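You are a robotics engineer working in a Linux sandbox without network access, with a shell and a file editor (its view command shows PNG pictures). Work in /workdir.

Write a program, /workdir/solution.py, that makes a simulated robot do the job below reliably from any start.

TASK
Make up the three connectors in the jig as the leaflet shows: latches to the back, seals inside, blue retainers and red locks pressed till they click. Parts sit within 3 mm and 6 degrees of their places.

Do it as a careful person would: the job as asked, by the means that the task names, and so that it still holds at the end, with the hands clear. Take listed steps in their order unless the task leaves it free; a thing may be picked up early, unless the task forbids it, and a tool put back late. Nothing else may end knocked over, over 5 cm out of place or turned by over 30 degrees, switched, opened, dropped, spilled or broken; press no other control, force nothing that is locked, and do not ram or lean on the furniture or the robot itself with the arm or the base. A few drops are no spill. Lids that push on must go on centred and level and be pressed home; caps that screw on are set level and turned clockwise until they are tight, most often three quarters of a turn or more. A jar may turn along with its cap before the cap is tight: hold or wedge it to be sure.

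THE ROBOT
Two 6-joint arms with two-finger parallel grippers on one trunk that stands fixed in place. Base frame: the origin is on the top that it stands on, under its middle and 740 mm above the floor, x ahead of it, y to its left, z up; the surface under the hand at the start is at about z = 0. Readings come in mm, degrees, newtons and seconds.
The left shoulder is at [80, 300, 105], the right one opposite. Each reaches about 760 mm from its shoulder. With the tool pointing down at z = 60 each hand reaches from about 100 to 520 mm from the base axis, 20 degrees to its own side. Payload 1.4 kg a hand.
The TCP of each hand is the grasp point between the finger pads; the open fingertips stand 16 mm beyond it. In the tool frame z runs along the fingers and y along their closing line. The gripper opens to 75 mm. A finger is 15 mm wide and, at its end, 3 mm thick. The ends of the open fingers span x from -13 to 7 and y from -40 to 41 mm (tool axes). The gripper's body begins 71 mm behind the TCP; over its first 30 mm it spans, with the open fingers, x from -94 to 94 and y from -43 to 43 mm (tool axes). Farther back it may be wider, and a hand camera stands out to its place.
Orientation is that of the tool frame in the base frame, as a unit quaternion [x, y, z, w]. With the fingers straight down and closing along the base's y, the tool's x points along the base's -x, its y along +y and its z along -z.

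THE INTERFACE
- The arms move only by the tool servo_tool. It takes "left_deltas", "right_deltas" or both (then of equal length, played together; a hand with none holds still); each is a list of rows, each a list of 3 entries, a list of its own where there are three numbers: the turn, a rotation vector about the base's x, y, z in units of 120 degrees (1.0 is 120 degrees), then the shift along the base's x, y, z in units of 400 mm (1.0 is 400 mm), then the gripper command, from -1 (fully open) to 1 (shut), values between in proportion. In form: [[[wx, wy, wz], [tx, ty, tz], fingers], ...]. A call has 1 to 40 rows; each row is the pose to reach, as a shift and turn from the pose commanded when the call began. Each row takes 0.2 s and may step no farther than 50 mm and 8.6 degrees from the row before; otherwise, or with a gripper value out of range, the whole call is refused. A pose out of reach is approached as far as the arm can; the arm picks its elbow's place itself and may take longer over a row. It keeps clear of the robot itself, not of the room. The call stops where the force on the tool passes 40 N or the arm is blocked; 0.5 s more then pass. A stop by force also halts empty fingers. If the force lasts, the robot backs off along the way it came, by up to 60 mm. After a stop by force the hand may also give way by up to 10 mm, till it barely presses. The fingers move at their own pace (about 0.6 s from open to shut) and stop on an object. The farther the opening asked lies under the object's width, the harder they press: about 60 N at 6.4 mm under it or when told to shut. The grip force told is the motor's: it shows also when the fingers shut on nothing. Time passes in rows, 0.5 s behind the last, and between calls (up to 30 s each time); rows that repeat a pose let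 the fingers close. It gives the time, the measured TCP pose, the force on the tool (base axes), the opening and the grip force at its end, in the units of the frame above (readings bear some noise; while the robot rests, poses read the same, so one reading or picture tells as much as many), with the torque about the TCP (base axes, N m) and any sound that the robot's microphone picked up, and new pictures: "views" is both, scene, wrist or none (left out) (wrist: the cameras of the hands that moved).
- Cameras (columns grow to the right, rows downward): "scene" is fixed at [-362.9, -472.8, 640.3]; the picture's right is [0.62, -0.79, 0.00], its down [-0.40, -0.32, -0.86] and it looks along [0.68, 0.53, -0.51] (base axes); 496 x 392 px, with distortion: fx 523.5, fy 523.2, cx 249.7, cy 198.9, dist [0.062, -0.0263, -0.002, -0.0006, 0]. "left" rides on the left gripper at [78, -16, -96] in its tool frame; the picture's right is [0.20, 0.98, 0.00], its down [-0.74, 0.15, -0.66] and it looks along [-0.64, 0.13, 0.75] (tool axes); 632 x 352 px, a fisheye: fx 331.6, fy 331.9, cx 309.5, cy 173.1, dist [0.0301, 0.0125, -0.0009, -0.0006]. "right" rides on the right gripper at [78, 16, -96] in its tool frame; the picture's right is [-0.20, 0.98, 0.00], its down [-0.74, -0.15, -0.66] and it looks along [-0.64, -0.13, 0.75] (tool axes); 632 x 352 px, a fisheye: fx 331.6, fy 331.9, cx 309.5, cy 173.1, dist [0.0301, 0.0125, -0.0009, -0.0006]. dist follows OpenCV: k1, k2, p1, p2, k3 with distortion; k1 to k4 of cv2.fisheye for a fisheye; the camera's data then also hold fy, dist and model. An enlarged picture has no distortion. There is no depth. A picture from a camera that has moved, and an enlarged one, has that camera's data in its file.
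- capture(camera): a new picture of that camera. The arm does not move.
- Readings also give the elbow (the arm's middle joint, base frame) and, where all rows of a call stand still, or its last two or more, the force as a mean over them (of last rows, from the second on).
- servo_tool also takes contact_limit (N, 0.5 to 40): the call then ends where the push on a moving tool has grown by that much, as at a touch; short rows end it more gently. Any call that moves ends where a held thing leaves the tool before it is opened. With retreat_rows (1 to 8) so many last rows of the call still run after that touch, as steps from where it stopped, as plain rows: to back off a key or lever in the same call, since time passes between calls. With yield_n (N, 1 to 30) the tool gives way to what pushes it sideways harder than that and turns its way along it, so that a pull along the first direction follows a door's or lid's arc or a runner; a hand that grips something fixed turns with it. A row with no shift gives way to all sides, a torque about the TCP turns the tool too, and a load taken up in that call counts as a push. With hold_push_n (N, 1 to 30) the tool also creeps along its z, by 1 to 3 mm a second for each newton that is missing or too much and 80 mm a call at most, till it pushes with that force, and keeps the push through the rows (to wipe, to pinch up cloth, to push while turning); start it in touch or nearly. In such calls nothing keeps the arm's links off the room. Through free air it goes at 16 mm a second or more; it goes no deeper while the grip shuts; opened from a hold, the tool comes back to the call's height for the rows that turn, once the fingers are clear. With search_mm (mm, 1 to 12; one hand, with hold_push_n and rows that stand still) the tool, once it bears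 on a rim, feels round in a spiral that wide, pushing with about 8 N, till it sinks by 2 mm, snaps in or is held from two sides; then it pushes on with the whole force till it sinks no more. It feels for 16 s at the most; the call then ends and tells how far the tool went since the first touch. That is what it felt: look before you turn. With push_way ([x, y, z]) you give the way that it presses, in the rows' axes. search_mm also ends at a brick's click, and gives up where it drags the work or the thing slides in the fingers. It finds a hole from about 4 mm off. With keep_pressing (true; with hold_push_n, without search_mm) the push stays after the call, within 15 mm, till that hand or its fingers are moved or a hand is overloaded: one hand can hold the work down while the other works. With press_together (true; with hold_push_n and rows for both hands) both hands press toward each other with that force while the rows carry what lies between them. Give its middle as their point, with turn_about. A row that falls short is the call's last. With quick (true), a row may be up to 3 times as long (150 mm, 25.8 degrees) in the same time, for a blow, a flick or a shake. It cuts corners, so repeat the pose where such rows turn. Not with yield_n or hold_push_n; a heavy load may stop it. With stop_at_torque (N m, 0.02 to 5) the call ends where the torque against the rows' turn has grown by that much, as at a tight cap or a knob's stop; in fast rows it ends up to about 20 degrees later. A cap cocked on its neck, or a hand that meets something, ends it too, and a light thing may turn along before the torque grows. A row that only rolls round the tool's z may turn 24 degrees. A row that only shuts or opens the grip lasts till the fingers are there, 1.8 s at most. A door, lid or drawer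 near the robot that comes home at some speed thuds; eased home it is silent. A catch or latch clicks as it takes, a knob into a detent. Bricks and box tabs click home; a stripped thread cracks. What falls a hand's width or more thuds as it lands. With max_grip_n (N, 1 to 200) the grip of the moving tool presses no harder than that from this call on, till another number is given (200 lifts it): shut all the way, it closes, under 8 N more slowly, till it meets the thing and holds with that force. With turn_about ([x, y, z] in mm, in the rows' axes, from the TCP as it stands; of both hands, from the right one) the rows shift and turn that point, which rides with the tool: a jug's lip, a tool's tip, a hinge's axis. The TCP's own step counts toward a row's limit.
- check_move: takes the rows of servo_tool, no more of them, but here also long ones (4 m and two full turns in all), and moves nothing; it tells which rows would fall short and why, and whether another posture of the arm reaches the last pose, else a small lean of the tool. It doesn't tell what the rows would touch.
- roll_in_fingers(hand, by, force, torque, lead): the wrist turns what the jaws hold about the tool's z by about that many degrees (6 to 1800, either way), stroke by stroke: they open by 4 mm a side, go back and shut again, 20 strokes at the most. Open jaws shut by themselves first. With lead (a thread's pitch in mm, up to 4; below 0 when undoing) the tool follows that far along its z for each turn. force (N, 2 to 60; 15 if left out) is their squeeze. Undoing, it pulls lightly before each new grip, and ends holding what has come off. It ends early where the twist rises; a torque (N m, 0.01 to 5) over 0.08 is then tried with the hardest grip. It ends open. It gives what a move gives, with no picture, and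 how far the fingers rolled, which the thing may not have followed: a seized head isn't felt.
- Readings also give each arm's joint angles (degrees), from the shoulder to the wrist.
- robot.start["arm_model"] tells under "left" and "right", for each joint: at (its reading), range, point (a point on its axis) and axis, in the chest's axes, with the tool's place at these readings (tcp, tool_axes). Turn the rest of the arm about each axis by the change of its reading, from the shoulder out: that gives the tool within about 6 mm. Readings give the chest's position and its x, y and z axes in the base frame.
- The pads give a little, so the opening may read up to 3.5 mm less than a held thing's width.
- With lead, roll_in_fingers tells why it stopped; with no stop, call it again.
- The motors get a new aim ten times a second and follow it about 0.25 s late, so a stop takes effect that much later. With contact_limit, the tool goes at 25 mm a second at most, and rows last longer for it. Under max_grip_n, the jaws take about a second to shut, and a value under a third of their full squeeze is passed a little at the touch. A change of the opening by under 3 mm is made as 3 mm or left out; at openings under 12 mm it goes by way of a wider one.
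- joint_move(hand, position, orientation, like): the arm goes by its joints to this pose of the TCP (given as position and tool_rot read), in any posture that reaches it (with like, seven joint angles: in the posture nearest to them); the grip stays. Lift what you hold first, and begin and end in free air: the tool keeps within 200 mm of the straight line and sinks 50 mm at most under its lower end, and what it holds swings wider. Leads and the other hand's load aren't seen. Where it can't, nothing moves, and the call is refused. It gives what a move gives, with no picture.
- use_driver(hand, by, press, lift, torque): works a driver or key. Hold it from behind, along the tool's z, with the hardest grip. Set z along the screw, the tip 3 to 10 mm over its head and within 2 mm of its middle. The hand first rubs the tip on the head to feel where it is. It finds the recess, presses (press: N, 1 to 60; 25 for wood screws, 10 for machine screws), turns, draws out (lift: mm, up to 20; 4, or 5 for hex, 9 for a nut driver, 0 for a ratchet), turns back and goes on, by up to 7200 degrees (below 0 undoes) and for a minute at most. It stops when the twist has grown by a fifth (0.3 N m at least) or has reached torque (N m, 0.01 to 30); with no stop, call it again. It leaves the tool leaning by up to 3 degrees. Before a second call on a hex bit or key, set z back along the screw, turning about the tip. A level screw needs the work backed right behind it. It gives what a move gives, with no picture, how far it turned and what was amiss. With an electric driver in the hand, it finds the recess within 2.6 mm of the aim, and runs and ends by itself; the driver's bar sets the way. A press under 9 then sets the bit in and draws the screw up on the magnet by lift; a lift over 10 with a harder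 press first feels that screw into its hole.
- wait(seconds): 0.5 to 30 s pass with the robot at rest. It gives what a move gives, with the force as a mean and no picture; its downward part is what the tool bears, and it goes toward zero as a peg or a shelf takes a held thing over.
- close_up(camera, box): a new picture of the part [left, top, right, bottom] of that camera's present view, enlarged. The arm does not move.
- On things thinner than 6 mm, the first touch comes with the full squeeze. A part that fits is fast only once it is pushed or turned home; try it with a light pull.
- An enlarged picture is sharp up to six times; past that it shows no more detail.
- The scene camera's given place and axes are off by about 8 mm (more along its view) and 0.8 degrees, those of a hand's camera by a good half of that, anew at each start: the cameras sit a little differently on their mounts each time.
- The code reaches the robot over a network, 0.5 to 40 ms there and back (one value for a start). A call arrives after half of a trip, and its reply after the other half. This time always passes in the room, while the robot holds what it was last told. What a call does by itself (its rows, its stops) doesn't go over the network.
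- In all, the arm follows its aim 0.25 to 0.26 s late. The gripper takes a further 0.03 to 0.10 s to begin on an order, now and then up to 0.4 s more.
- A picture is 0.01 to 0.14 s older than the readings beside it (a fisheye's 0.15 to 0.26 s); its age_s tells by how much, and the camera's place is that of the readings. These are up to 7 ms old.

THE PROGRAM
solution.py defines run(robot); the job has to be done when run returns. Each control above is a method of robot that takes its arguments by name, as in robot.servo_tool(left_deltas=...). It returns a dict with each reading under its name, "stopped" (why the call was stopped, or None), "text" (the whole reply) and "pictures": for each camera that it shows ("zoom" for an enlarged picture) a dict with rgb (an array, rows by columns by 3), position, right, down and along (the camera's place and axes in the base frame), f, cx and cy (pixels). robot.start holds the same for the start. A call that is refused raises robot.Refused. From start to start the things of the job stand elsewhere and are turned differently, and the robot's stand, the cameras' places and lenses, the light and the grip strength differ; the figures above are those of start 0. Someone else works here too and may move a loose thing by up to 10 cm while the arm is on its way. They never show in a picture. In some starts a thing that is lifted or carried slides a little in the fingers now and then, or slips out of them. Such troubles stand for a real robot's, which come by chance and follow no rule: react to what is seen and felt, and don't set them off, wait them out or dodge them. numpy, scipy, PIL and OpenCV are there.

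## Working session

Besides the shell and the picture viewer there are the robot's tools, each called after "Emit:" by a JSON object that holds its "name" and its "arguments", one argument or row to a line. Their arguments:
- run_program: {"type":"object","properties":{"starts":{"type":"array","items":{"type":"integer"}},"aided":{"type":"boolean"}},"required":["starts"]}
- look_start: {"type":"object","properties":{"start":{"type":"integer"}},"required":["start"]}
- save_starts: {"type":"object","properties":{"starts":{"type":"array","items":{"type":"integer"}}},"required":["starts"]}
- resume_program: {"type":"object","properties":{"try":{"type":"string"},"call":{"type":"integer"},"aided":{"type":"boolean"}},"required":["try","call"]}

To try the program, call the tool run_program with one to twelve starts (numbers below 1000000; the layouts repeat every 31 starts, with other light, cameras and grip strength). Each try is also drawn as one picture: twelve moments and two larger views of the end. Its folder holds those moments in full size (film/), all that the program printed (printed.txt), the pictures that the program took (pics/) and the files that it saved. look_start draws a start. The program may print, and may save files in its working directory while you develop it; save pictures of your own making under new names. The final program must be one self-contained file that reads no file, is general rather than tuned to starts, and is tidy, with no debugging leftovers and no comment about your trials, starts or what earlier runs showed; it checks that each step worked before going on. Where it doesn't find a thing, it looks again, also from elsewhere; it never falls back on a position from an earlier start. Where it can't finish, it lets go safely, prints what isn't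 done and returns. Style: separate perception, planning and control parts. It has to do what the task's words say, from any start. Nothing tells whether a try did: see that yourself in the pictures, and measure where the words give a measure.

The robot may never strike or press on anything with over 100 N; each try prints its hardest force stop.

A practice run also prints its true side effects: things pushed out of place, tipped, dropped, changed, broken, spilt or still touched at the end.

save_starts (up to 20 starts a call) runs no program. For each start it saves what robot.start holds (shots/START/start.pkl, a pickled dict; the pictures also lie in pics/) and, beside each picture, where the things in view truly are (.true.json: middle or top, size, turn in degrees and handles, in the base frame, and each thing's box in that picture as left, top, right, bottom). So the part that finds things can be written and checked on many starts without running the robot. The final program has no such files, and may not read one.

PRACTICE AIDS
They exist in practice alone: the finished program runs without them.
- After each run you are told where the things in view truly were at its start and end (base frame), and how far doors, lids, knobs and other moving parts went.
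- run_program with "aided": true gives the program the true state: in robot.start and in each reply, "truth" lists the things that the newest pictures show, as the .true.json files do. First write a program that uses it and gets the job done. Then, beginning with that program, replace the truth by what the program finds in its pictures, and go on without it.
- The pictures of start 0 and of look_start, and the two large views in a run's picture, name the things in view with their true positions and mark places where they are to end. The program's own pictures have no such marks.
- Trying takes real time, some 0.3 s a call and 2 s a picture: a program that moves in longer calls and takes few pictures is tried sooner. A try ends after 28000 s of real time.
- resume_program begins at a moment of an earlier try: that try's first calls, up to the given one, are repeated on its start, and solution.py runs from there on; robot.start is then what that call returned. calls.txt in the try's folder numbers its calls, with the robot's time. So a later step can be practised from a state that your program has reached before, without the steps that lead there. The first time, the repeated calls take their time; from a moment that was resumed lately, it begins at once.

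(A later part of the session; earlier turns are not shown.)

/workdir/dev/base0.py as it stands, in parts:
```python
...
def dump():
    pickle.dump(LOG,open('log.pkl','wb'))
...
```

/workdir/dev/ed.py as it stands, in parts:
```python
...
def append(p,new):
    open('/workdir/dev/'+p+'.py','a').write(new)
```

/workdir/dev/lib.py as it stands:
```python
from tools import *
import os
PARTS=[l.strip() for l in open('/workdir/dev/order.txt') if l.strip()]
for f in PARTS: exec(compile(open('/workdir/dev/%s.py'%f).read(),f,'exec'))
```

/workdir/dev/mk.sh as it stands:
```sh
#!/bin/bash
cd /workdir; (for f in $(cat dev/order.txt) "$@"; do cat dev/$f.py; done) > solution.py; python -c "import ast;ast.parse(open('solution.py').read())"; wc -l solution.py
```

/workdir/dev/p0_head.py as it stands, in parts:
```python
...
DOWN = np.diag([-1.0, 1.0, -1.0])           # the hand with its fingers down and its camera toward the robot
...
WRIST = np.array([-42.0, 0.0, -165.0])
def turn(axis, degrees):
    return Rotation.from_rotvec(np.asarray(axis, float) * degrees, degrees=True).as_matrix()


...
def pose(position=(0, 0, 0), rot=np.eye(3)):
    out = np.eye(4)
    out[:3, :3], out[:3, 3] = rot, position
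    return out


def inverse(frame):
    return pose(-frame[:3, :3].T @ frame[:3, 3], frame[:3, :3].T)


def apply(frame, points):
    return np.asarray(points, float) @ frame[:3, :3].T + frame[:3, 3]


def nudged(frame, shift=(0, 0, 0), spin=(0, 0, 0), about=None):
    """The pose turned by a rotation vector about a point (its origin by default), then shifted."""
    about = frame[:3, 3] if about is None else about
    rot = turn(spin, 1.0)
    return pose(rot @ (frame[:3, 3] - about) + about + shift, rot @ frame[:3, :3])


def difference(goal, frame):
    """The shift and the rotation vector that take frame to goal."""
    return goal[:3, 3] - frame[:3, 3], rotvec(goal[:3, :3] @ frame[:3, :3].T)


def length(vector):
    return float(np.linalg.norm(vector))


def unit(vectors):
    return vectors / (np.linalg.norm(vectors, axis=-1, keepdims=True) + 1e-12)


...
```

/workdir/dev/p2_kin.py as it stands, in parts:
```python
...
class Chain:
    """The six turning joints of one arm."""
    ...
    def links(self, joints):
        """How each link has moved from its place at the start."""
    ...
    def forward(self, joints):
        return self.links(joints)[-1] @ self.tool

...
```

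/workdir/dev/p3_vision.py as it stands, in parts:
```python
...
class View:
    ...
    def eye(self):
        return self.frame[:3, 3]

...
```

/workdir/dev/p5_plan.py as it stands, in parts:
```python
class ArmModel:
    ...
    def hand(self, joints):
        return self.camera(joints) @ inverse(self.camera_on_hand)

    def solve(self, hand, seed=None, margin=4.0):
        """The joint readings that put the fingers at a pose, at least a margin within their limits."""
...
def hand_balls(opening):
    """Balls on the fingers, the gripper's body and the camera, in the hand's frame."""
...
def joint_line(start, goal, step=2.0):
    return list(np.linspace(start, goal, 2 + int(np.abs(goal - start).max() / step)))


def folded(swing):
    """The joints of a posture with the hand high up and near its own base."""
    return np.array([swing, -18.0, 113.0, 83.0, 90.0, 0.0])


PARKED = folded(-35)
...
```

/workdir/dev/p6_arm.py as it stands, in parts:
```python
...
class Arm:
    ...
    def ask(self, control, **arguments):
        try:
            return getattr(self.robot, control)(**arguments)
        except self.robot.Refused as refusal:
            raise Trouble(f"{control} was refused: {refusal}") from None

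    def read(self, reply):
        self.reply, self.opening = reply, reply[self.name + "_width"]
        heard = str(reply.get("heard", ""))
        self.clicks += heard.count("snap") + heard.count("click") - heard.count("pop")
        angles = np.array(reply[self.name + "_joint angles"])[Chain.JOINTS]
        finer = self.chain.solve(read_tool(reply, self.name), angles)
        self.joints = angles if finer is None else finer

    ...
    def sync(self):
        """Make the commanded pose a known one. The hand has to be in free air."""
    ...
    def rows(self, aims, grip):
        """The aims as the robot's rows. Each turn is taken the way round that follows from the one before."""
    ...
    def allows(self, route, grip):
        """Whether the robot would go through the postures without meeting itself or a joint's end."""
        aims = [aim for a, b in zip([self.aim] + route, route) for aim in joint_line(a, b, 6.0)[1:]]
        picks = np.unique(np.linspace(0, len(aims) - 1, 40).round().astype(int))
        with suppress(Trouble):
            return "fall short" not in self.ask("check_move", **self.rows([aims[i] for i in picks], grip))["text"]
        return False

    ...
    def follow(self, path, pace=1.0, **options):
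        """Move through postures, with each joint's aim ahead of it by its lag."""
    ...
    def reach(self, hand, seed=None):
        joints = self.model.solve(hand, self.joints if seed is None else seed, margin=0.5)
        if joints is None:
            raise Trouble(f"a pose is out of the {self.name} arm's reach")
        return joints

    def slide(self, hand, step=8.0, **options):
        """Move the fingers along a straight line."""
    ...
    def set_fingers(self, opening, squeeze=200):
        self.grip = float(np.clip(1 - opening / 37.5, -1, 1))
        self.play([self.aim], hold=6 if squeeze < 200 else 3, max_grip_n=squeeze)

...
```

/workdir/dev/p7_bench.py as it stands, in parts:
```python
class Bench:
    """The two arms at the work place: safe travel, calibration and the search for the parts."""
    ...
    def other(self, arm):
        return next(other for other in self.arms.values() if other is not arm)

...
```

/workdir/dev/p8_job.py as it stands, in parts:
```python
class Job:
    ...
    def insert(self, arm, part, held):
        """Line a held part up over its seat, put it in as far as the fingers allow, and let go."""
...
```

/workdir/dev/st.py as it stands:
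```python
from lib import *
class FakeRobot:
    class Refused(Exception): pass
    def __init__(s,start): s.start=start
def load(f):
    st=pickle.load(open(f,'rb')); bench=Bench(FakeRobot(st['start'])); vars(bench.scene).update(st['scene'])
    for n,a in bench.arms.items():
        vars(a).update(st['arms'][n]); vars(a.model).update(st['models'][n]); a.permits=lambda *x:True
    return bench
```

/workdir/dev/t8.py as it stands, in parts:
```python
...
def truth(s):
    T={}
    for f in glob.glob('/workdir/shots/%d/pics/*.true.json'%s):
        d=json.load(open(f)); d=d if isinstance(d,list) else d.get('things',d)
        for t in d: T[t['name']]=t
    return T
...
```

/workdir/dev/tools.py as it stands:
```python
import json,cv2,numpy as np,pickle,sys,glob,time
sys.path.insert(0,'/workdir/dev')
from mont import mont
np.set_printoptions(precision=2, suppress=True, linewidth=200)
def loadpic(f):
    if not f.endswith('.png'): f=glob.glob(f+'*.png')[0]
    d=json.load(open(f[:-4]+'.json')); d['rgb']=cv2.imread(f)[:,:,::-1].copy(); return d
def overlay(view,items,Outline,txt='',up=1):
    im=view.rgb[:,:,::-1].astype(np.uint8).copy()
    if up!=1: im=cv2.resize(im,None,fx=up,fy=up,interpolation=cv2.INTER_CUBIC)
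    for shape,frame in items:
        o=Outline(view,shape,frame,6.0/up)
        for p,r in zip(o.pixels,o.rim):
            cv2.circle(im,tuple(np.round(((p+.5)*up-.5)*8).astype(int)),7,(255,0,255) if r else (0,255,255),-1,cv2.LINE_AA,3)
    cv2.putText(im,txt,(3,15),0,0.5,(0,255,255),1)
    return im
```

View /workdir/tmp/m.png

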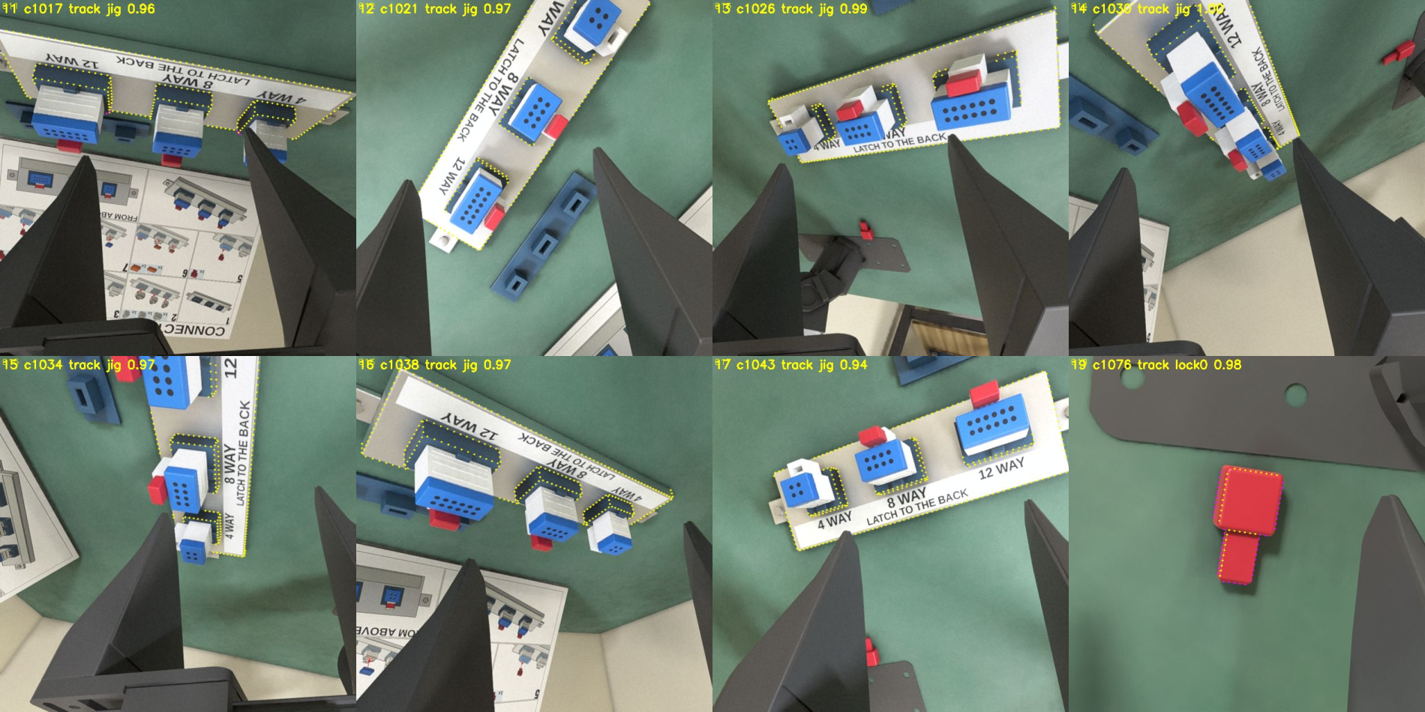

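```bash
cd /workdir; cat > dev/d_exp.py <<'EOF'

def _run(robot):
    pass
def run(robot):
    bench=Bench(robot); L,R=bench.arms['left'],bench.arms['right']
    for arm in (L,R):
        arm.sync(); arm.follow([folded(arm.joints[0])]); arm.follow([PARKED])
    def mk(p,yaw,z):
        z=unit(np.array(z,float)); x=turn(Z,yaw)@X; x=unit(x-z*(x@z)); return pose(p,np.array([x,np.cross(z,x),z]).T)
    def text(arm,route,grip):
        aims=[aim for a,b in zip([arm.aim]+route,route) for aim in joint_line(a,b,6.0)[1:]]
        picks=np.unique(np.linspace(0,len(aims)-1,40).round().astype(int))
        return arm.ask('check_move',**arm.rows([aims[i] for i in picks],grip))['text']
    def limit(arm,hand,way,grip,lo=-40,hi=40):
        for _ in range(7):
            mid=(lo+hi)/2; j=arm.model.solve(nudged(hand,mid*way),margin=0)
            above=[np.r_[folded(q[0])[:5],q[5]] for q in (arm.aim,j)] if j is not None else None
            out=arm.model.solve(nudged(hand,-45*way),margin=0)
            ok=j is not None and out is not None and arm.allows(above+[out,j],grip)
            lo,hi=(mid,hi) if ok else (lo,mid)
        return round(lo,1)
    cases=[(L,mk((110.4,216.8,20.6),177,(-.56,.03,-.83))),(L,mk((143.9,231.9,25),80,(.06,.34,-.94))),(L,mk((144.5,240.4,25),100,(-.1,.56,-.82))),
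           (R,mk((108.9,235.6,25.3),-160,(-.12,.32,-.94))),(R,mk((120.4,183.4,28.5),-160,(.32,.12,-.94)))]
    for op in (74,50,0):
        for arm in (L,R): arm.set_fingers(op)
        for i,(arm,h) in enumerate(cases):
            way=unit((L.model.base-h[:3,3])*(1,1,0))
            print('opening',op,'case',i,[[limit(arm,nudged(h,dz*Z),way,g) for g in ((-1,1) if dz==0 else (arm.grip,))] for dz in (0,10,20,42)])
    # really go
    for i in (0,1,3):
        arm,h=cases[i]; h=nudged(h,15*Z); way=unit((L.model.base-h[:3,3])*(1,1,0))
        for op in (74,0):
            arm.set_fingers(op)
            out=arm.model.solve(nudged(h,-40*way+50*Z),margin=0)
            arm.sync(); arm.follow([np.r_[folded(out[0])[:5],out[5]],out]); arm.slide(nudged(h,-30*way))
            for s in range(-28,30,2):
                j=arm.reach(nudged(h,s*way)); ck=arm.allows([j],arm.grip)
                before=arm.aim
                r=arm.ask('servo_tool',**arm.rows([j,j],arm.grip)); arm.read(r); arm.aim=j
                if not ck or 'out of reach' in r['text']:
                    print('case',i,'op',op,'s',s,'check',ck,[l for l in r['text'].split('\n') if 'reach' in l or 'lean' in l],'at',round((arm.hand[:3,3]-h[:3,3])@way,1))
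                    if 'out of reach' in r['text']: break
            a=arm.hand; arm.read(arm.ask('servo_tool',**arm.rows([arm.aim]*3,arm.grip))); print('  zero rows',difference(arm.hand,a)[0].round(1),[l for l in arm.reply['text'].split('\n') if 'reach' in l or 'lean' in l])
            back=arm.reach(nudged(h,-30*way)); arm.read(arm.ask('servo_tool',**arm.rows(list(np.linspace(arm.aim,back,6))+[back],arm.grip))); arm.aim=back
            print('  back: off by',difference(arm.hand,nudged(h,-30*way))[0].round(1),[l for l in arm.reply['text'].split('\n') if 'reach' in l or 'lean' in l])
            arm.follow([out]); arm.sync(); arm.follow([np.r_[folded(out[0])[:5],out[5]],PARKED])
EOF
dev/mk.sh d_exp; python - <<'EOF'
import sys; sys.path.insert(0,'dev')
import t8
for s in (0,1,2,3,4,6,7):
    try:
        t=t8.truth(s); print(s,[(k[:12],v['centre'][:2]) for k,v in t.items() if v['centre'][0]<240 and v['centre'][1]>100])
    except Exception as e: print(s,e)
EOF
```

```text
2143 solution.py
0 [('small connec', [207.0, 123.0]), ('medium conne', [162.0, 229.0]), ('large connec', [202.0, 495.0])]
1 [('medium conne', [89.0, 168.0]), ('small retain', [182.0, 183.0])]
2 [('medium conne', [211.0, 171.0]), ('large connec', [206.0, 238.0]), ('large wire s', [175.0, 458.0]), ('large latch ', [34.0, 182.0])]
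3 [('medium conne', [194.0, 140.0]), ('medium wire ', [157.0, 226.0]), ('medium retai', [123.0, 101.0])]
4 [('large connec', [183.0, 421.0]), ('small latch ', [205.0, 131.0]), ('medium latch', [230.0, 292.0])]
6 [('small connec', [70.0, 144.0]), ('small wire s', [209.0, 429.0]), ('small latch ', [168.0, 166.0]), ('medium retai', [-11.0, 109.0])]
7 [('small wire s', [195.0, 293.0]), ('medium conne', [221.0, 587.0]), ('large wire s', [128.0, 580.0]), ('medium latch', [210.0, 342.0])]
```

Emit:
{"name": "run_program", "arguments": {
  "starts": [4],
  "aided": true
}}

```text
start 4: the program ran to its end; ended at 300 s after 943 calls; force stops 0; side effects: none; picture: runs/035_start4/film.png
truly, at the start (base frame, mm): small connector housing middle [121.0, 96.0, 18.0], turned 8.0 degrees; small wire seal middle [350.0, 243.0, 5.0], turned -49.0 degrees; medium connector housing middle [338.0, 325.0, 18.0], turned 69.0 degrees; medium wire seal middle [306.0, 431.0, 5.0], turned -24.0 degrees; large connector housing middle [183.0, 421.0, 18.0], turned 15.0 degrees; large wire seal middle [345.0, 170.0, 5.0], turned -33.0 degrees; small retainer middle [299.0, -56.0, 7.0], turned 0.0 degrees; small latch lock middle [205.0, 131.0, 5.0], turned -178.0 degrees; medium retainer middle [247.0, -197.0, 7.0], turned 28.0 degrees; medium latch lock middle [230.0, 292.0, 5.0], turned -58.0 degrees; large retainer middle [221.0, -45.0, 7.0], turned -31.0 degrees; large latch lock middle [379.0, -17.0, 5.0], turned 91.0 degrees; brake hub middle [308.0, -375.0, 9.0], turned -180.0 degrees; yellow wire reel middle [315.0, -458.0, 23.0], turned 180.0 degrees; blue wire reel middle [226.0, -375.0, 23.0], turned -180.0 degrees; leaflet middle [576.0, 158.0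, 133.0], turned -78.0 degrees
truly, at the end (base frame, mm): small wire seal middle [350.0, 243.0, 5.0], turned -49.0 degrees; medium connector housing middle [338.0, 325.0, 18.0], turned 69.0 degrees; medium wire seal middle [306.0, 431.0, 5.0], turned -24.0 degrees; large connector housing middle [183.0, 421.0, 18.0], turned 15.0 degrees; large wire seal middle [345.0, 170.0, 5.0], turned -33.0 degrees; small retainer middle [299.0, -56.0, 7.0], turned 0.0 degrees; medium retainer middle [247.0, -197.0, 7.0], turned 28.0 degrees; medium latch lock middle [230.0, 292.0, 5.0], turned -58.0 degrees; large retainer middle [221.0, -45.0, 7.0], turned -31.0 degrees; large latch lock middle [379.0, -17.0, 5.0], turned 91.0 degrees; blue wire reel middle [226.0, -375.0, 23.0], turned -180.0 degrees; white wire reel middle [226.0, -464.0, 23.0], turned -180.0 degrees; brake hub middle [308.0, -375.0, 9.0], turned -180.0 degrees; yellow wire reel middle [315.0, -458.0, 23.0], turned 180.0 degrees; brake hub middle [371.0, -512.0, 9.0], turned -180.0 degrees; leaflet middle [542.0, -650.0, 133.0], turned -90.0 degrees
opening 74 case 0 [[24.4, 24.4], [17.5], [11.2], [-4.4]]
opening 74 case 1 [[-16.9, -16.9], [-11.2], [-8.1], [-0.6]]
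opening 74 case 2 [[-6.9, -6.9], [-5.6], [-3.1], [-0.6]]
opening 74 case 3 [[-17.5, -17.5], [-16.9], [-16.9], [-18.1]]
opening 74 case 4 [[-40, -40], [-38.8], [-31.9], [-15.0]]
opening 50 case 0 [[21.9, 21.9], [8.1], [-12.5], [-12.5]]
opening 50 case 1 [[-1.9, -1.9], [0.0], [4.4], [14.4]]
opening 50 case 2 [[2.5, 2.5], [7.5], [12.5], [16.9]]
opening 50 case 3 [[-12.5, -12.5], [-12.5], [-12.5], [-5.6]]
opening 50 case 4 [[-40, -40], [-38.8], [-31.9], [-15.0]]
opening 0 case 0 [[12.5, 12.5], [0.6], [-6.2], [-6.9]]
opening 0 case 1 [[10.6, 10.6], [13.1], [18.8], [37.5]]
opening 0 case 2 [[2.5, 2.5], [7.5], [12.5], [16.9]]
opening 0 case 3 [[-1.2, -1.2], [-2.5], [-3.8], [-4.4]]
opening 0 case 4 [[-40, -40], [-38.8], [-31.9], [-15.0]]
  zero rows [-0.1 -0.   0. ] []
  back: off by [ 6.8 -8.7  0.4] []
case 0 op 0 s 28 check True ["left hand out of reach, approached as far as the arm can: row 2 (row 2: the arm would meet the robot's body; short by 3.0 mm and 0.0 degrees)"] at -5.6
  zero rows [0. 0. 0.] []
  back: off by [ 13.6 -22.5  -0.7] []
  zero rows [-0.  -0.  -0.1] []
  back: off by [ 26.8 -23.6  -1. ] []
  zero rows [0. 0. 0.] []
  back: off by [ 9.1 -6.9  1. ] []
  zero rows [-0.1 -0.  -0. ] []
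  back: off by [ 25.1 -31.9  -2.3] []
  zero rows [0. 0. 0.] []
  back: off by [ 19.9 -27.3  -8.6] []
```

```bash
cd /workdir; cat > dev/d_exp.py <<'EOF'

import re, pickle, time
def run(robot):
    bench=Bench(robot); L,R=bench.arms['left'],bench.arms['right']
    for arm in (L,R):
        arm.sync(); arm.follow([folded(arm.joints[0])]); arm.follow([PARKED])
    rng=np.random.default_rng(1); out=[]; t0=time.time()
    def probe(arm,centre,angles,radii):
        for _ in range(200):
            way=turn(Z,rng.uniform(*angles))@X
            rot=turn(turn(Z,rng.uniform(0,360))@X,rng.uniform(0,48))@turn(Z,rng.uniform(0,360))@DOWN
            p=np.r_[centre[:2],rng.uniform(14,110)]
            a=pose(p+way*radii[0],rot); j=arm.model.solve(a,margin=2)
            if j is None: continue
            path=[j]
            for r in np.arange(radii[0]-10,radii[1],-10):
                q=arm.model.solve(pose(p+way*r,rot),path[-1],margin=1)
                if q is None: break
                path.append(q)
            if len(path)>=8: break
        route=[np.r_[folded(q[0])[:5],q[5]] for q in (arm.aim,j)]+[j]
        aims=[aim for a,b in zip([arm.aim]+route,route) for aim in joint_line(a,b,6.0)[1:]]
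        picks=np.unique(np.linspace(0,len(aims)-1,30).round().astype(int))
        aims=[aims[i] for i in picks]+[path[-1]]
        try: text=arm.ask('check_move',**arm.rows(aims,arm.grip))['text']
        except Trouble as e: text='REFUSED '+str(e)
        out.append(dict(arm=arm.name,opening=arm.opening,path=np.array(path),rows=len(aims),text=text,other=bench.other(arm).joints,centre=centre))
    for op in (74,0,37,55,18):
        for arm in (L,R): arm.set_fingers(op)
        for i in range(500): probe(L,L.model.base,(-130,110),(270,30))
        for i in range(120): probe(L,np.zeros(3),(-10,110),(260,20))
        for i in range(150): probe(R,L.model.base,(-110,-20),(270,30))
        pickle.dump((robot.start['arm_model'],robot.start['chest position'],robot.start['chest axes'],out),open('probes.pkl','wb'))
    print(len(out),time.time()-t0)
    for o in out[:4]: print(o['rows'],o['text'][:400])
EOF
dev/mk.sh d_exp
```

```text
2132 solution.py
```

Emit:
{"name": "run_program", "arguments": {
  "starts": [4],
  "aided": true
}}

```text
start 4: the program ran to its end; ended at 127 s after 3866 calls; force stops 0; side effects: none; picture: runs/036_start4/film.png
truly, at the start (base frame, mm): small connector housing middle [121.0, 96.0, 18.0], turned 8.0 degrees; small wire seal middle [350.0, 243.0, 5.0], turned -49.0 degrees; medium connector housing middle [338.0, 325.0, 18.0], turned 69.0 degrees; medium wire seal middle [306.0, 431.0, 5.0], turned -24.0 degrees; large connector housing middle [183.0, 421.0, 18.0], turned 15.0 degrees; large wire seal middle [345.0, 170.0, 5.0], turned -33.0 degrees; small retainer middle [299.0, -56.0, 7.0], turned 0.0 degrees; small latch lock middle [205.0, 131.0, 5.0], turned -178.0 degrees; medium retainer middle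 [247.0, -197.0, 7.0], turned 28.0 degrees; medium latch lock middle [230.0, 292.0, 5.0], turned -58.0 degrees; large retainer middle [221.0, -45.0, 7.0], turned -31.0 degrees; large latch lock middle [379.0, -17.0, 5.0], turned 91.0 degrees; brake hub middle [308.0, -375.0, 9.0], turned -180.0 degrees; yellow wire reel middle [315.0, -458.0, 23.0], turned 180.0 degrees; blue wire reel middle [226.0, -375.0, 23.0], turned -180.0 degrees; leaflet middle [576.0, 158.0, 133.0], turned -78.0 degrees
truly, at the end (base frame, mm): small wire seal middle [350.0, 243.0, 5.0], turned -49.0 degrees; medium connector housing middle [338.0, 325.0, 18.0], turned 69.0 degrees; medium wire seal middle [306.0, 431.0, 5.0], turned -24.0 degrees; large connector housing middle [183.0, 421.0, 18.0], turned 15.0 degrees; large wire seal middle [345.0, 170.0, 5.0], turned -33.0 degrees; small retainer middle [299.0, -56.0, 7.0], turned 0.0 degrees; medium retainer middle [247.0, -197.0, 7.0], turned 28.0 degrees; medium latch lock middle [230.0, 292.0, 5.0], turned -58.0 degrees; large retainer middle [221.0, -45.0, 7.0], turned -31.0 degrees; large latch lock middle [379.0, -17.0, 5.0], turned 91.0 degrees; blue wire reel middle [226.0, -375.0, 23.0], turned -180.0 degrees; white wire reel middle [226.0, -464.0, 23.0], turned -180.0 degrees; brake hub middle [308.0, -375.0, 9.0], turned -180.0 degrees; yellow wire reel middle [315.0, -458.0, 23.0], turned 180.0 degrees; brake hub middle [371.0, -512.0, 9.0], turned -180.0 degrees; brake hub middle [371.0, -585.0, 9.0], turned -180.0 degrees
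3850 1324.803612947464
15 left hand would fall short: row 15 (row 15: the arm would meet the robot's body; short by 125.0 mm and 0.0 degrees; no clear posture reaches the last pose from here)
30 left hand would fall short: row 30 (row 30: the arm would meet the robot's body; short by 152.0 mm and 0.0 degrees; no clear posture reaches the last pose from here)
25 left hand would fall short: row 25 (row 25: the arm would meet the robot's body; short by 69.0 mm and 0.0 degrees; no clear posture reaches the last pose from here)
11 left hand would fall short: row 11 (row 11: the arm would meet the robot's body; short by 32.0 mm and 0.0 degrees; no clear posture reaches the last pose from here)
```

```bash
cd /workdir/dev; cat > sc1.py <<'EOF'
from lib import *
import re, collections
am,cp,ca,out=pickle.load(open('/workdir/runs/036_start4/probes.pkl','rb'))
start={'arm_model':am,'chest position':cp,'chest axes':ca}
chains={n:Chain(start,n) for n in ('left','right')}
def parse():
    S=[]; cnt=collections.Counter()
    for o in out:
        t=o['text']; ch=chains[o['arm']]; n=o['rows']
        m=re.search(r"fall short: rows? ([\d, to and]+) \(row (\d+): (.*?); short by ([\d.]+) mm and ([\d.]+) deg",t)
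        grp=(o['arm'],'stand' if length(o['centre'])<1 else 'foot')
        a,b=ch.forward(o['path'][0]),ch.forward(o['path'][-1]); way=unit(a[:3,3]-b[:3,3])
        if 'fall short' not in t:
            cnt[grp,'free']+=1; S.append(dict(o,grp=grp,hit=False,joints=o['path'][-1],way=way,tool=b)); continue
        if not m or int(m[2])!=n: cnt[grp,'early']+=1; continue
        cnt[grp,m[3]]+=1
        if 'body' not in m[3] and 'other' not in m[3] and 'itself' not in m[3]: continue
        s=float(m[4]); tool=nudged(b,s*way); k=int(np.clip(len(o['path'])-1-s/10,0,len(o['path'])-1)); j=ch.solve(tool,o['path'][k])
        if j is not None: S.append(dict(o,grp=grp,hit=True,joints=j,way=way,tool=tool,why=m[3],short=s,deg=float(m[5])))
    return S,cnt
if __name__=='__main__':
    S,cnt=parse()
    for k in sorted(cnt): print(k,cnt[k])
    print(chains['left'].points, chains['left'].axes.round(2), chains['left'].home, chains['left'].limits,WRIST)
    print(collections.Counter(s['deg'] for s in S if s['hit']).most_common(6))
    print([o['text'][:250] for o in out if 'rows' in o['text'][:40]][:3])
    print(sorted({o['opening'] for o in out}))
EOF
python sc1.py
```

```text
(('left', 'foot'), 'early') 371
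(('left', 'foot'), 'free') 211
(('left', 'foot'), "the arm would meet the robot's body") 1918
(('left', 'stand'), 'early') 179
(('left', 'stand'), 'free') 65
(('left', 'stand'), "the arm would meet the robot's body") 356
(('right', 'foot'), 'early') 294
(('right', 'foot'), 'free') 153
(('right', 'foot'), 'the arm would meet the other arm') 182
(('right', 'foot'), "the arm would meet the robot's body") 121
[[ 59.8 300.1  64.1]
 [ 79.8 299.9 105. ]
 [193.  298.9 343.5]
 [444.7 296.6 359.5]
 [483.5 296.3 285.1]
 [443.7 296.3 250.2]] [[ 0.    0.   -1.  ]
 [ 0.01  1.    0.  ]
 [ 0.01  1.    0.  ]
 [ 0.01  1.    0.  ]
 [ 1.   -0.01 -0.01]
 [ 0.01  0.01  1.  ]] [ 0.52 25.39 74.74 80.4  89.52  0.67] [[-148.  173.]
 [ -88.  118.]
 [   2.  175.]
 [ -88.   88.]
 [   2.  178.]
 [-118.  118.]] [ -42.    0. -165.]
[(0.0, 2577)]
[]
[0.0, 17.8, 37.1, 54.9, 74.9]
```

```bash
cd /workdir/dev; cat > sc2.py <<'EOF'
from sc1 import *
S,_=parse(); ch=chains['left']
S=[s for s in S if s['grp']==('left','foot')]
def seg(P,a,b):
    t=np.clip((P-a)@(b-a)/((b-a)@(b-a)),0,1); return np.linalg.norm(P-a-t[:,None]*(b-a),axis=1)
xs,ys,zs=np.arange(-150,130,5.),np.arange(-130,131,5.),np.arange(-200,50,5.)
G=np.stack(np.meshgrid(xs,ys,zs,indexing='ij'),-1).reshape(-1,3)
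rows=[]
for op in (0,37.1,74.9):
    D=np.full(len(G),999.)
    for s in S:
        if s['opening']!=op: continue
        L=ch.links(s['joints']); inv=inverse(s['tool'])
        p=[apply(inv,q) for q in (ch.points[0]*(1,1,0),ch.points[0],apply(L[1],ch.points[1]),apply(L[2],ch.points[2]))]
        D=np.minimum(D,np.minimum(seg(G,p[0],p[1]),np.minimum(seg(G,p[1],p[2]),seg(G,p[2],p[3]))))
    D=D.reshape(len(xs),len(ys),len(zs)); ims=[]
    def show(M,label):
        im=cv2.applyColorMap(np.clip((M//10*10)*2.2,0,255).astype(np.uint8),cv2.COLORMAP_JET); im=cv2.resize(im,None,fx=5,fy=5,interpolation=0)
        im=np.pad(im,((0,290-im.shape[0]),(0,290-im.shape[1]),(0,0))); cv2.putText(im,label,(3,14),0,0.5,(255,255,255),1); return im
    for z in (10,-20,-50,-80,-110,-140): ims.append(show(D[:,:,list(zs).index(z)].T,'op%d z%d'%(op,z)))
    rows.append(np.hstack(ims))
cv2.imwrite('/workdir/tmp/m.png',np.vstack(rows))
EOF
python sc2.py
```

```text
(no output)
```

View /workdir/tmp/m.png

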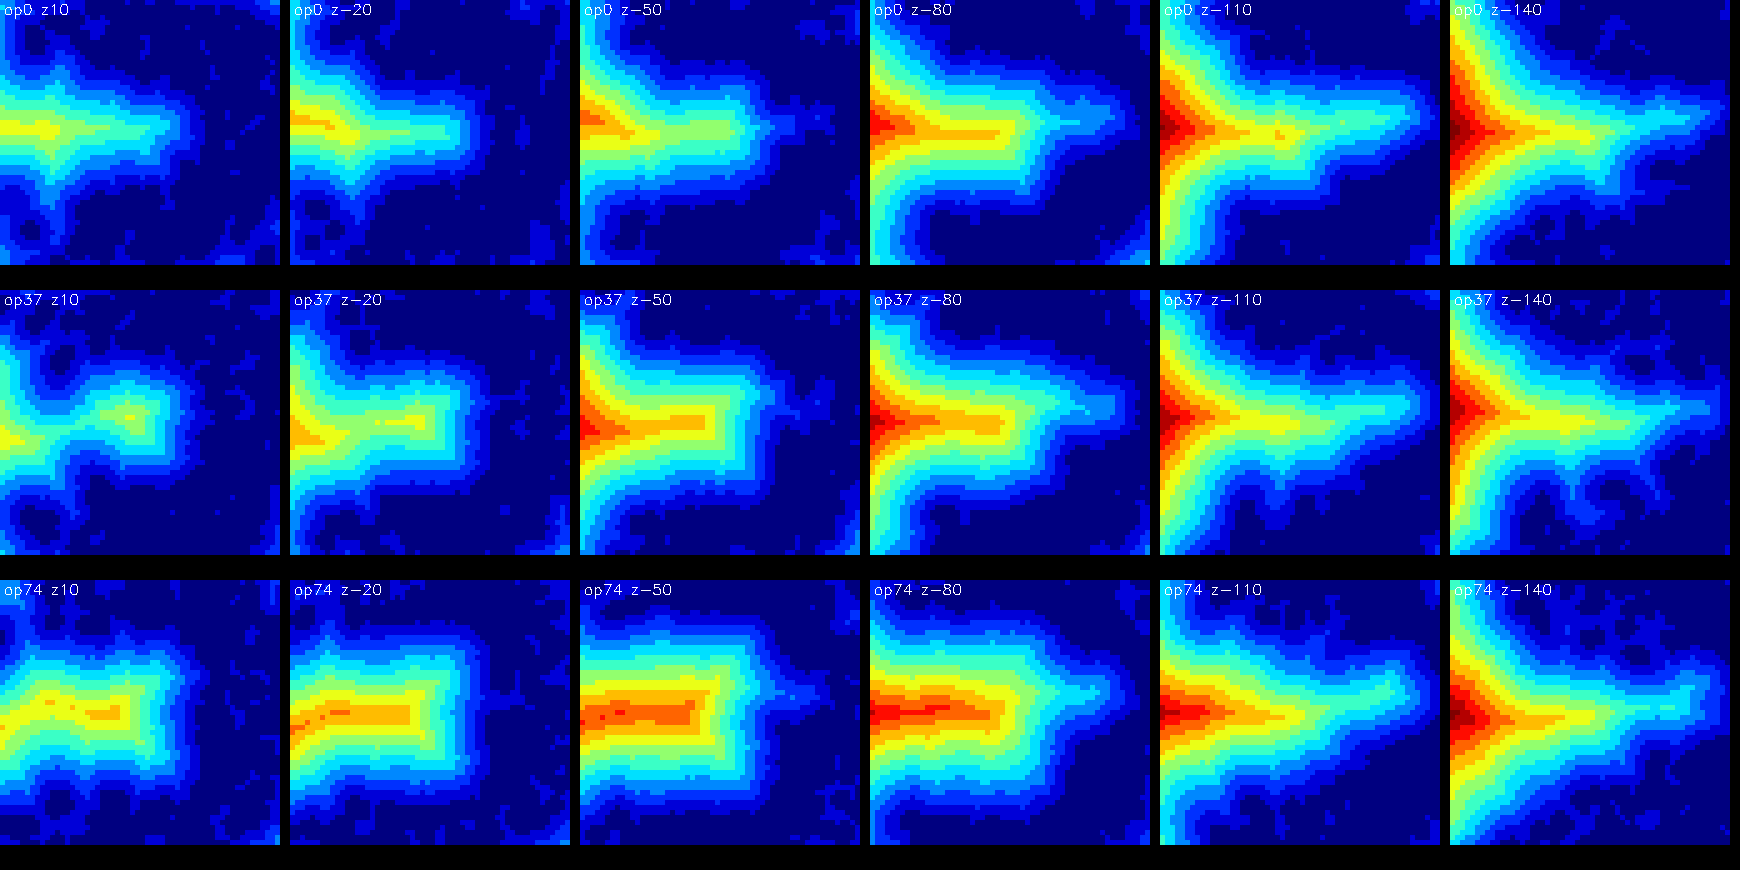

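```bash
cd /workdir/dev; cat > sc3.py <<'EOF'
from sc1 import *
S,_=parse(); ch=chains['left']
S=[s for s in S if s['grp']==('left','foot')]
hit=np.array([s['hit'] for s in S]); op=np.array([s['opening'] for s in S]); tool=np.array([s['tool'] for s in S])
# frames: 0 static at foot, 1 turning with joint 1 (origin on axis at table level, x ahead), 2 upper arm (origin at shoulder, z to the elbow)
def frames(ch,j):
    L=ch.links(j); sh=apply(L[1],ch.points[1]); el=apply(L[2],ch.points[2]); y=L[1][:3,:3]@ch.axes[1]; z=unit(el-sh)
    f0=pose(ch.points[0]*(1,1,0)); return [f0,pose(f0[:3,3],np.array([np.cross(y,Z),y,Z]).T),pose(sh,np.array([np.cross(y,z),y,z]).T)]
F=np.array([frames(ch,s['joints']) for s in S])
T=np.linalg.inv(F)@tool[:,None]   # N,3,4,4 tool in body frames
def handpts(fixed,fing):
    P=[np.broadcast_to(fixed[None,:,:3],(len(S),len(fixed),3))]
    for side in (1,-1):
        q=np.repeat(fing[None,:,:3],len(S),0).copy(); q[:,:,1]=side*(q[:,:,1]+op[:,None]/2); P.append(q)
    return np.concatenate(P,1),np.r_[fixed[:,3],fing[:,3],fing[:,3]]
def boxd(P,b):
    e=np.abs(P-b[:3])-np.abs(b[3:6]); return np.linalg.norm(np.maximum(e,0),axis=-1)+np.minimum(e.max(-1),0)-b[6]
def gaps(P,R,boxes,fr):
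    Q=[np.einsum('nab,nkb->nka',T[:,i,:3,:3],P)+T[:,i,None,:3,3] for i in range(3)]
    return np.stack([boxd(Q[f],b)-R for b,f in zip(boxes,fr)],-1)
if __name__=='__main__':
    hb=hand_balls(0); fing=hb[(hb[:,2]>-70)&(hb[:,1]>0)]; fixed=hb[hb[:,2]<-70]
    P,R=handpts(fixed,fing)
    boxes=np.array([[0,0,25,2,2,25,38],[20,0,100,5,15,5,30],[0,0,130,3,3,130,25],[0,0,0,30,90,3,5.]]); fr=[0,1,2,0]
    def res(v):
        g=gaps(P,R,v.reshape(-1,7),fr).min((1,2)); return np.r_[np.where(hit,g,np.minimum(g,0)),0.05*(v-boxes.ravel())]
    r=least_squares(res,boxes.ravel(),loss='cauchy',f_scale=2,max_nfev=25); print(r.x.reshape(-1,7).round(1))
    G=gaps(P,R,r.x.reshape(-1,7),fr); g=G.min((1,2)); print(np.percentile(g[hit],[1,5,25,50,75,95,99]).round(1), np.percentile(g[~hit],[1,5,25]))
    k=G.min(2).argmin(1); b=G.min(1).argmin(1)
    for bi in range(4):
      for name,sel in (('camera',(P[np.arange(len(S)),k,0]>20)),('body',(k<len(fixed))&(P[np.arange(len(S)),k,0]<20)),('finger hi',(k>=len(fixed))&(P[np.arange(len(S)),k,2]<-20)),('finger lo',(k>=len(fixed))&(P[np.arange(len(S)),k,2]>=-20))):
        m=sel&hit&(b==bi)
        if m.sum()>3: print(bi,name,m.sum(),np.percentile(g[m],[5,25,50,75,95]).round(1))
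    pickle.dump(r.x,open('/workdir/tmp/sc3.pkl','wb'))
EOF
time python sc3.py
```

```text
[[ -1.2  -2.   23.7   0.8   3.   23.7  37. ]
 [ 46.2  -1.1 101.2   0.    9.6  11.6  15.1]
 [ 11.6  19.7 130.   14.6   0.4 130.   -1.8]
 [ -0.4  -0.9  20.2  13.8  88.3  22.4  21.9]]
[-31.7 -17.9  -3.7  -0.3   2.4   7.4  14.4] [-14.52  -6.75   2.45]
1 camera 500 [-30.5 -14.5  -5.7   0.7   6.9]
1 body 150 [-5.2 -2.5  0.2  1.8  6.4]
1 finger hi 526 [-3.8 -1.4  0.1  1.9  5.4]
1 finger lo 61 [0.6 2.1 3.4 5.4 7.7]
2 camera 224 [-9.1 -4.   0.1  3.8  9.7]
3 camera 36 [-25.7 -17.  -12.7  -5.8  13. ]
3 body 25 [-8.1 -5.  -1.1  6.6 21. ]
3 finger hi 152 [-5.7 -2.5 -0.5  2.   7.1]
3 finger lo 241 [-4.7 -1.3  1.4  3.8  7.3]
real	4m7.301s
user	3m52.408s
sys	0m15.193s
```

```bash
cd /workdir/dev; cat > sc4.py <<'EOF'
from sc3 import *
import sys
N=len(S); ar=np.arange(N)
# segments: (mode, a, b, r); mode 0 fixed, 1 both fingers (mirror), 2 with +y finger, 3 with -y finger
SEG=[(1,(5,1.5,15),(5,6,-11),2),(1,(5,6,-11),(5,27,-60),2),(1,(-4,1.5,15),(-25,6,-11),2),(1,(-25,6,-11),(-75,27,-60),2),
     (1,(5,27,-60),(-80,27,-62),3),(0,(-5,-35,-80),(-5,35,-80),10),(0,(-80,-35,-80),(-80,35,-80),10),(0,(-5,-35,-80),(-80,-35,-80),10),(0,(-5,35,-80),(-80,35,-80),10),
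     (0,(-10,-5,-110),(78,-16,-105),6),(0,(78,-16,-100),(90,-18,-110),16),(3,(-10,0,-80),(-10,55,-80),6),(0,(-42,0,-100),(-42,0,-165),32)]
mode=np.array([s[0] for s in SEG]); seg0=np.array([np.r_[s[1],s[2],s[3]] for s in SEG],float)
box0=np.array([[0,0,24,1,2,24,37],[20,0,100,15,15,10,20],[0,0,140,5,5,110,22],[0,0,0,30,92,2,8.],[-10,0,70,10,10,10,22],[0,0,20,10,20,20,15]]); fr=np.array([0,1,2,0,1,2])
inst=[(i,1,1 if m==1 or m==2 else -1 if m==3 else 0) for i,m in enumerate(mode)]+[(i,-1,-1) for i,m in enumerate(mode) if m==1]
ts=np.linspace(0,1,9)
I=np.repeat([x[0] for x in inst],len(ts)); MI=np.repeat([x[1] for x in inst],len(ts)); MV=np.repeat([x[2] for x in inst],len(ts)); TT=np.tile(ts,len(inst))
def pts(seg,k,o):
    p=seg[I[k],:3]+(seg[I[k],3:6]-seg[I[k],:3])*TT[k][...,None]; p=np.broadcast_to(p,np.broadcast_shapes(p.shape,np.shape(o)+(1,))).copy()
    p[...,1]=p[...,1]*MI[k]+MV[k]*o/2; return p,seg[I[k],6]
def allgaps(seg,box):
    k=np.arange(len(I))[None]; P,R=pts(seg,k,op[:,None]); return gaps(P,R,box,fr)
def pair(seg,box,k,b):
    p,r=pts(seg,k,op); t=T[ar,fr[b]]; q=np.einsum('nab,nb->na',t[:,:3,:3],p)+t[:,:3,3]; bb=box[b]
    e=np.abs(q-bb[:,:3])-np.abs(bb[:,3:6]); return np.linalg.norm(np.maximum(e,0),axis=-1)+np.minimum(e.max(-1),0)-bb[:,6]-r
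def split(v): return v[:seg0.size].reshape(-1,7),v[seg0.size:].reshape(-1,7)
v0=np.r_[seg0.ravel(),box0.ravel()]; v=v0.copy()
sig=np.r_[np.where(np.arange(len(seg0))[:,None]<4,2.0,8.0).repeat(7,1).ravel(),np.full(box0.size,15.)]
if __name__=='__main__':
  for it in range(120):
    G=allgaps(*split(v)).reshape(N,-1); a=G.argmin(1); k,b=a//len(fr),a%len(fr); g=G.min(1)
    f=lambda v: pair(*split(v),k,b)
    J=np.array([(f(v+0.01*e)-g)/0.01 for e in np.eye(len(v))]).T
    sc=max(1.5,12*0.95**it); w=(hit|(g<0))/(1+(g/sc)**2)
    H=J.T@(w[:,None]*J)+np.diag(1/sig**2*4); step=np.linalg.solve(H+np.diag(np.full(len(v),2.0)),-J.T@(w*g)-4*(v-v0)/sig**2); v=v+np.clip(step,-2,2)
    if it%20==19: print(it,np.percentile(g[hit],[1,5,25,50,75,95,99]).round(1), np.percentile(g[~hit],[1,5]).round(1))
  seg,box=split(v)
  for i,s in enumerate(seg): m=hit&(I[k]==i); print(i,mode[i],s.round(0),m.sum(),np.percentile(g[m],[5,50,95]).round(1) if m.any() else '')
  for i,s in enumerate(box): m=hit&(b==i); print('box',i,fr[i],s.round(0),m.sum(),np.percentile(g[m],[5,50,95]).round(1) if m.any() else '')
  pickle.dump(v,open('/workdir/tmp/sc4.pkl','wb'))
EOF
time python sc4.py
```

```text
19 [-6.5 -4.2 -1.8 -0.4  1.   3.6  7.2] [-4.1 -2.8]
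39 [-7.6 -5.3 -2.4 -0.7  0.7  3.4  6.5] [-6.7 -3.5]
59 [-7.7 -5.2 -2.3 -0.7  0.7  3.3  6.8] [-6.5 -3.7]
79 [-7.8 -5.3 -2.3 -0.7  0.7  3.2  6.9] [-6.7 -3.8]
99 [-7.9 -5.3 -2.3 -0.7  0.7  3.2  6.8] [-6.7 -3.8]
119 [-8.2 -5.3 -2.3 -0.7  0.7  3.2  6.8] [-6.7 -3.8]
0 1 [  7.   1.  11.   4.   8. -10.   1.] 243 [-6.6 -0.3  5.2]
1 1 [  4.   4. -13.   3.  23. -59.   4.] 439 [-4.5 -0.9  3.1]
2 1 [ -5.   2.  13. -27.   6.  -9.   1.] 72 [-7.9 -0.7  3.2]
3 1 [-25.   6. -11. -76.  24. -60.   3.] 158 [-4.6 -0.4  3.4]
4 1 [ -1.  18. -67. -92.  18. -65.   8.] 195 [-4.8 -0.8  2.7]
5 0 [ -0. -32. -71.  -2.  37. -77.   6.] 93 [-4.4 -0.6  2.2]
6 0 [-82. -33. -83. -79.  32. -74.  10.] 8 [-3.9 -1.1  0.5]
7 0 [ -4. -25. -77. -78. -32. -82.  12.] 53 [-4.  -0.8  2.7]
8 0 [ -8.  37. -85. -79.  31. -87.   6.] 39 [-6.3 -1.3  1.1]
9 0 [  -9.   -7. -107.   79.  -14. -119.   14.] 51 [-8.8 -2.2  1.1]
10 0 [  73.  -18. -105.   86.  -18. -113.   15.] 536 [-5.  -0.6  3. ]
11 3 [-10.   0. -80. -26.  47. -77.   1.] 11 [-9.1 -0.8  0.6]
12 0 [ -42.    0. -100.  -44.   -1. -170.   29.] 20 [-2.5 -0.5  1.4]
box 0 0 [ 0.  5. 24.  1.  7. 24. 39.] 0 
box 1 1 [  9.  -1. 102.   6.   1.  -0.  54.] 1070 [-5.4 -1.2  1.9]
box 2 2 [  2.   1. 137.   7.   5. 113.  26.] 99 [-3.1 -0.   3.5]
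box 3 0 [-1. -1. 29. 10. 84. 13. 30.] 488 [-6.6 -0.   5.3]
box 4 1 [-10.   0.  70.  10.  10.  10.  22.] 0 
box 5 2 [ 2.  4. 33. 12.  6.  9. 33.] 261 [-3.2 -0.   3.5]
real	0m51.652s
user	1m2.996s
sys	0m0.726s
```

```bash
cd /workdir/dev; cat > sc5.py <<'EOF'
from sc4 import *
import collections
v=pickle.load(open('/workdir/tmp/sc4.pkl','rb'))
G=allgaps(*split(v)).reshape(N,-1); a=G.argmin(1); k,b=a//len(fr),a%len(fr); g=G.min(1)
tot=np.array([10*(len(s['path'])-1) for s in S]); sh=np.array([s.get('short',0) for s in S])
for t in (100,150,200): print(t,sorted(collections.Counter(sh[hit&(tot==t)]).items())[:40])
for o in sorted(set(op)): print(o,np.percentile(g[hit&(op==o)],[5,25,50,75,95]).round(1))
# where on the foot are the contacts
p,r=pts(split(v)[0],k,op); t=T[ar,fr[b]]; q=np.einsum('nab,nb->na',t[:,:3,:3],p)+t[:,:3,3]
im=np.full((900,1500,3),255,np.uint8)
for i in np.where(hit)[0]:
    c=(0,0,255) if g[i]>2 else (255,0,0) if g[i]<-3 else (0,160,0)
    if fr[b[i]]==0:
        cv2.circle(im,(int(300+3*q[i,0]),int(450-3*q[i,1])),2,c,-1); cv2.circle(im,(int(700+3*q[i,0]),int(800-3*q[i,2])),2,c,-1)
    elif fr[b[i]]==1:
        cv2.circle(im,(int(1150+3*q[i,0]),int(220-3*q[i,1])),2,c,-1); cv2.circle(im,(int(1150+3*q[i,0]),int(900-3*q[i,2]+100)),2,c,-1)
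cv2.imwrite('/workdir/tmp/m.png',im)
EOF
python sc5.py
```

```text
100 [(np.float64(8.0), 1), (np.float64(17.0), 1), (np.float64(26.0), 1), (np.float64(44.0), 1), (np.float64(45.0), 1)]
150 [(np.float64(5.0), 2), (np.float64(6.0), 1), (np.float64(9.0), 1), (np.float64(11.0), 1), (np.float64(16.0), 1), (np.float64(18.0), 1), (np.float64(19.0), 1), (np.float64(21.0), 1), (np.float64(22.0), 1), (np.float64(24.0), 1), (np.float64(25.0), 1), (np.float64(31.0), 1), (np.float64(32.0), 1), (np.float64(33.0), 1), (np.float64(35.0), 2), (np.float64(37.0), 1), (np.float64(40.0), 1), (np.float64(43.0), 2), (np.float64(46.0), 1), (np.float64(47.0), 1), (np.float64(49.0), 1), (np.float64(52.0), 1), (np.float64(58.0), 1), (np.float64(63.0), 1), (np.float64(68.0), 1), (np.float64(76.0), 2), (np.float64(83.0), 1), (np.float64(98.0), 1)]
200 [(np.float64(4.0), 1), (np.float64(6.0), 1), (np.float64(8.0), 1), (np.float64(10.0), 3), (np.float64(11.0), 1), (np.float64(12.0), 1), (np.float64(13.0), 1), (np.float64(14.0), 1), (np.float64(15.0), 3), (np.float64(18.0), 2), (np.float64(19.0), 1), (np.float64(20.0), 3), (np.float64(21.0), 2), (np.float64(22.0), 2), (np.float64(23.0), 2), (np.float64(24.0), 3), (np.float64(25.0), 4), (np.float64(26.0), 5), (np.float64(27.0), 3), (np.float64(28.0), 1), (np.float64(29.0), 1), (np.float64(30.0), 1), (np.float64(31.0), 1), (np.float64(32.0), 2), (np.float64(34.0), 2), (np.float64(35.0), 3), (np.float64(36.0), 1), (np.float64(37.0), 4), (np.float64(38.0), 3), (np.float64(39.0), 3), (np.float64(40.0), 1), (np.float64(41.0), 3), (np.float64(43.0), 4), (np.float64(44.0), 6), (np.float64(45.0), 3), (np.float64(47.0), 2), (np.float64(49.0), 6), (np.float64(50.0), 3), (np.float64(51.0), 1), (np.float64(52.0), 2)]
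0.0 [-5.2 -2.4 -0.7  0.5  2.9]
17.8 [-5.5 -2.3 -0.7  0.6  3.1]
37.1 [-5.7 -2.6 -0.9  0.8  3. ]
54.9 [-5.1 -2.2 -0.6  0.9  3.6]
74.9 [-5.5 -2.2 -0.7  0.8  3.5]
```

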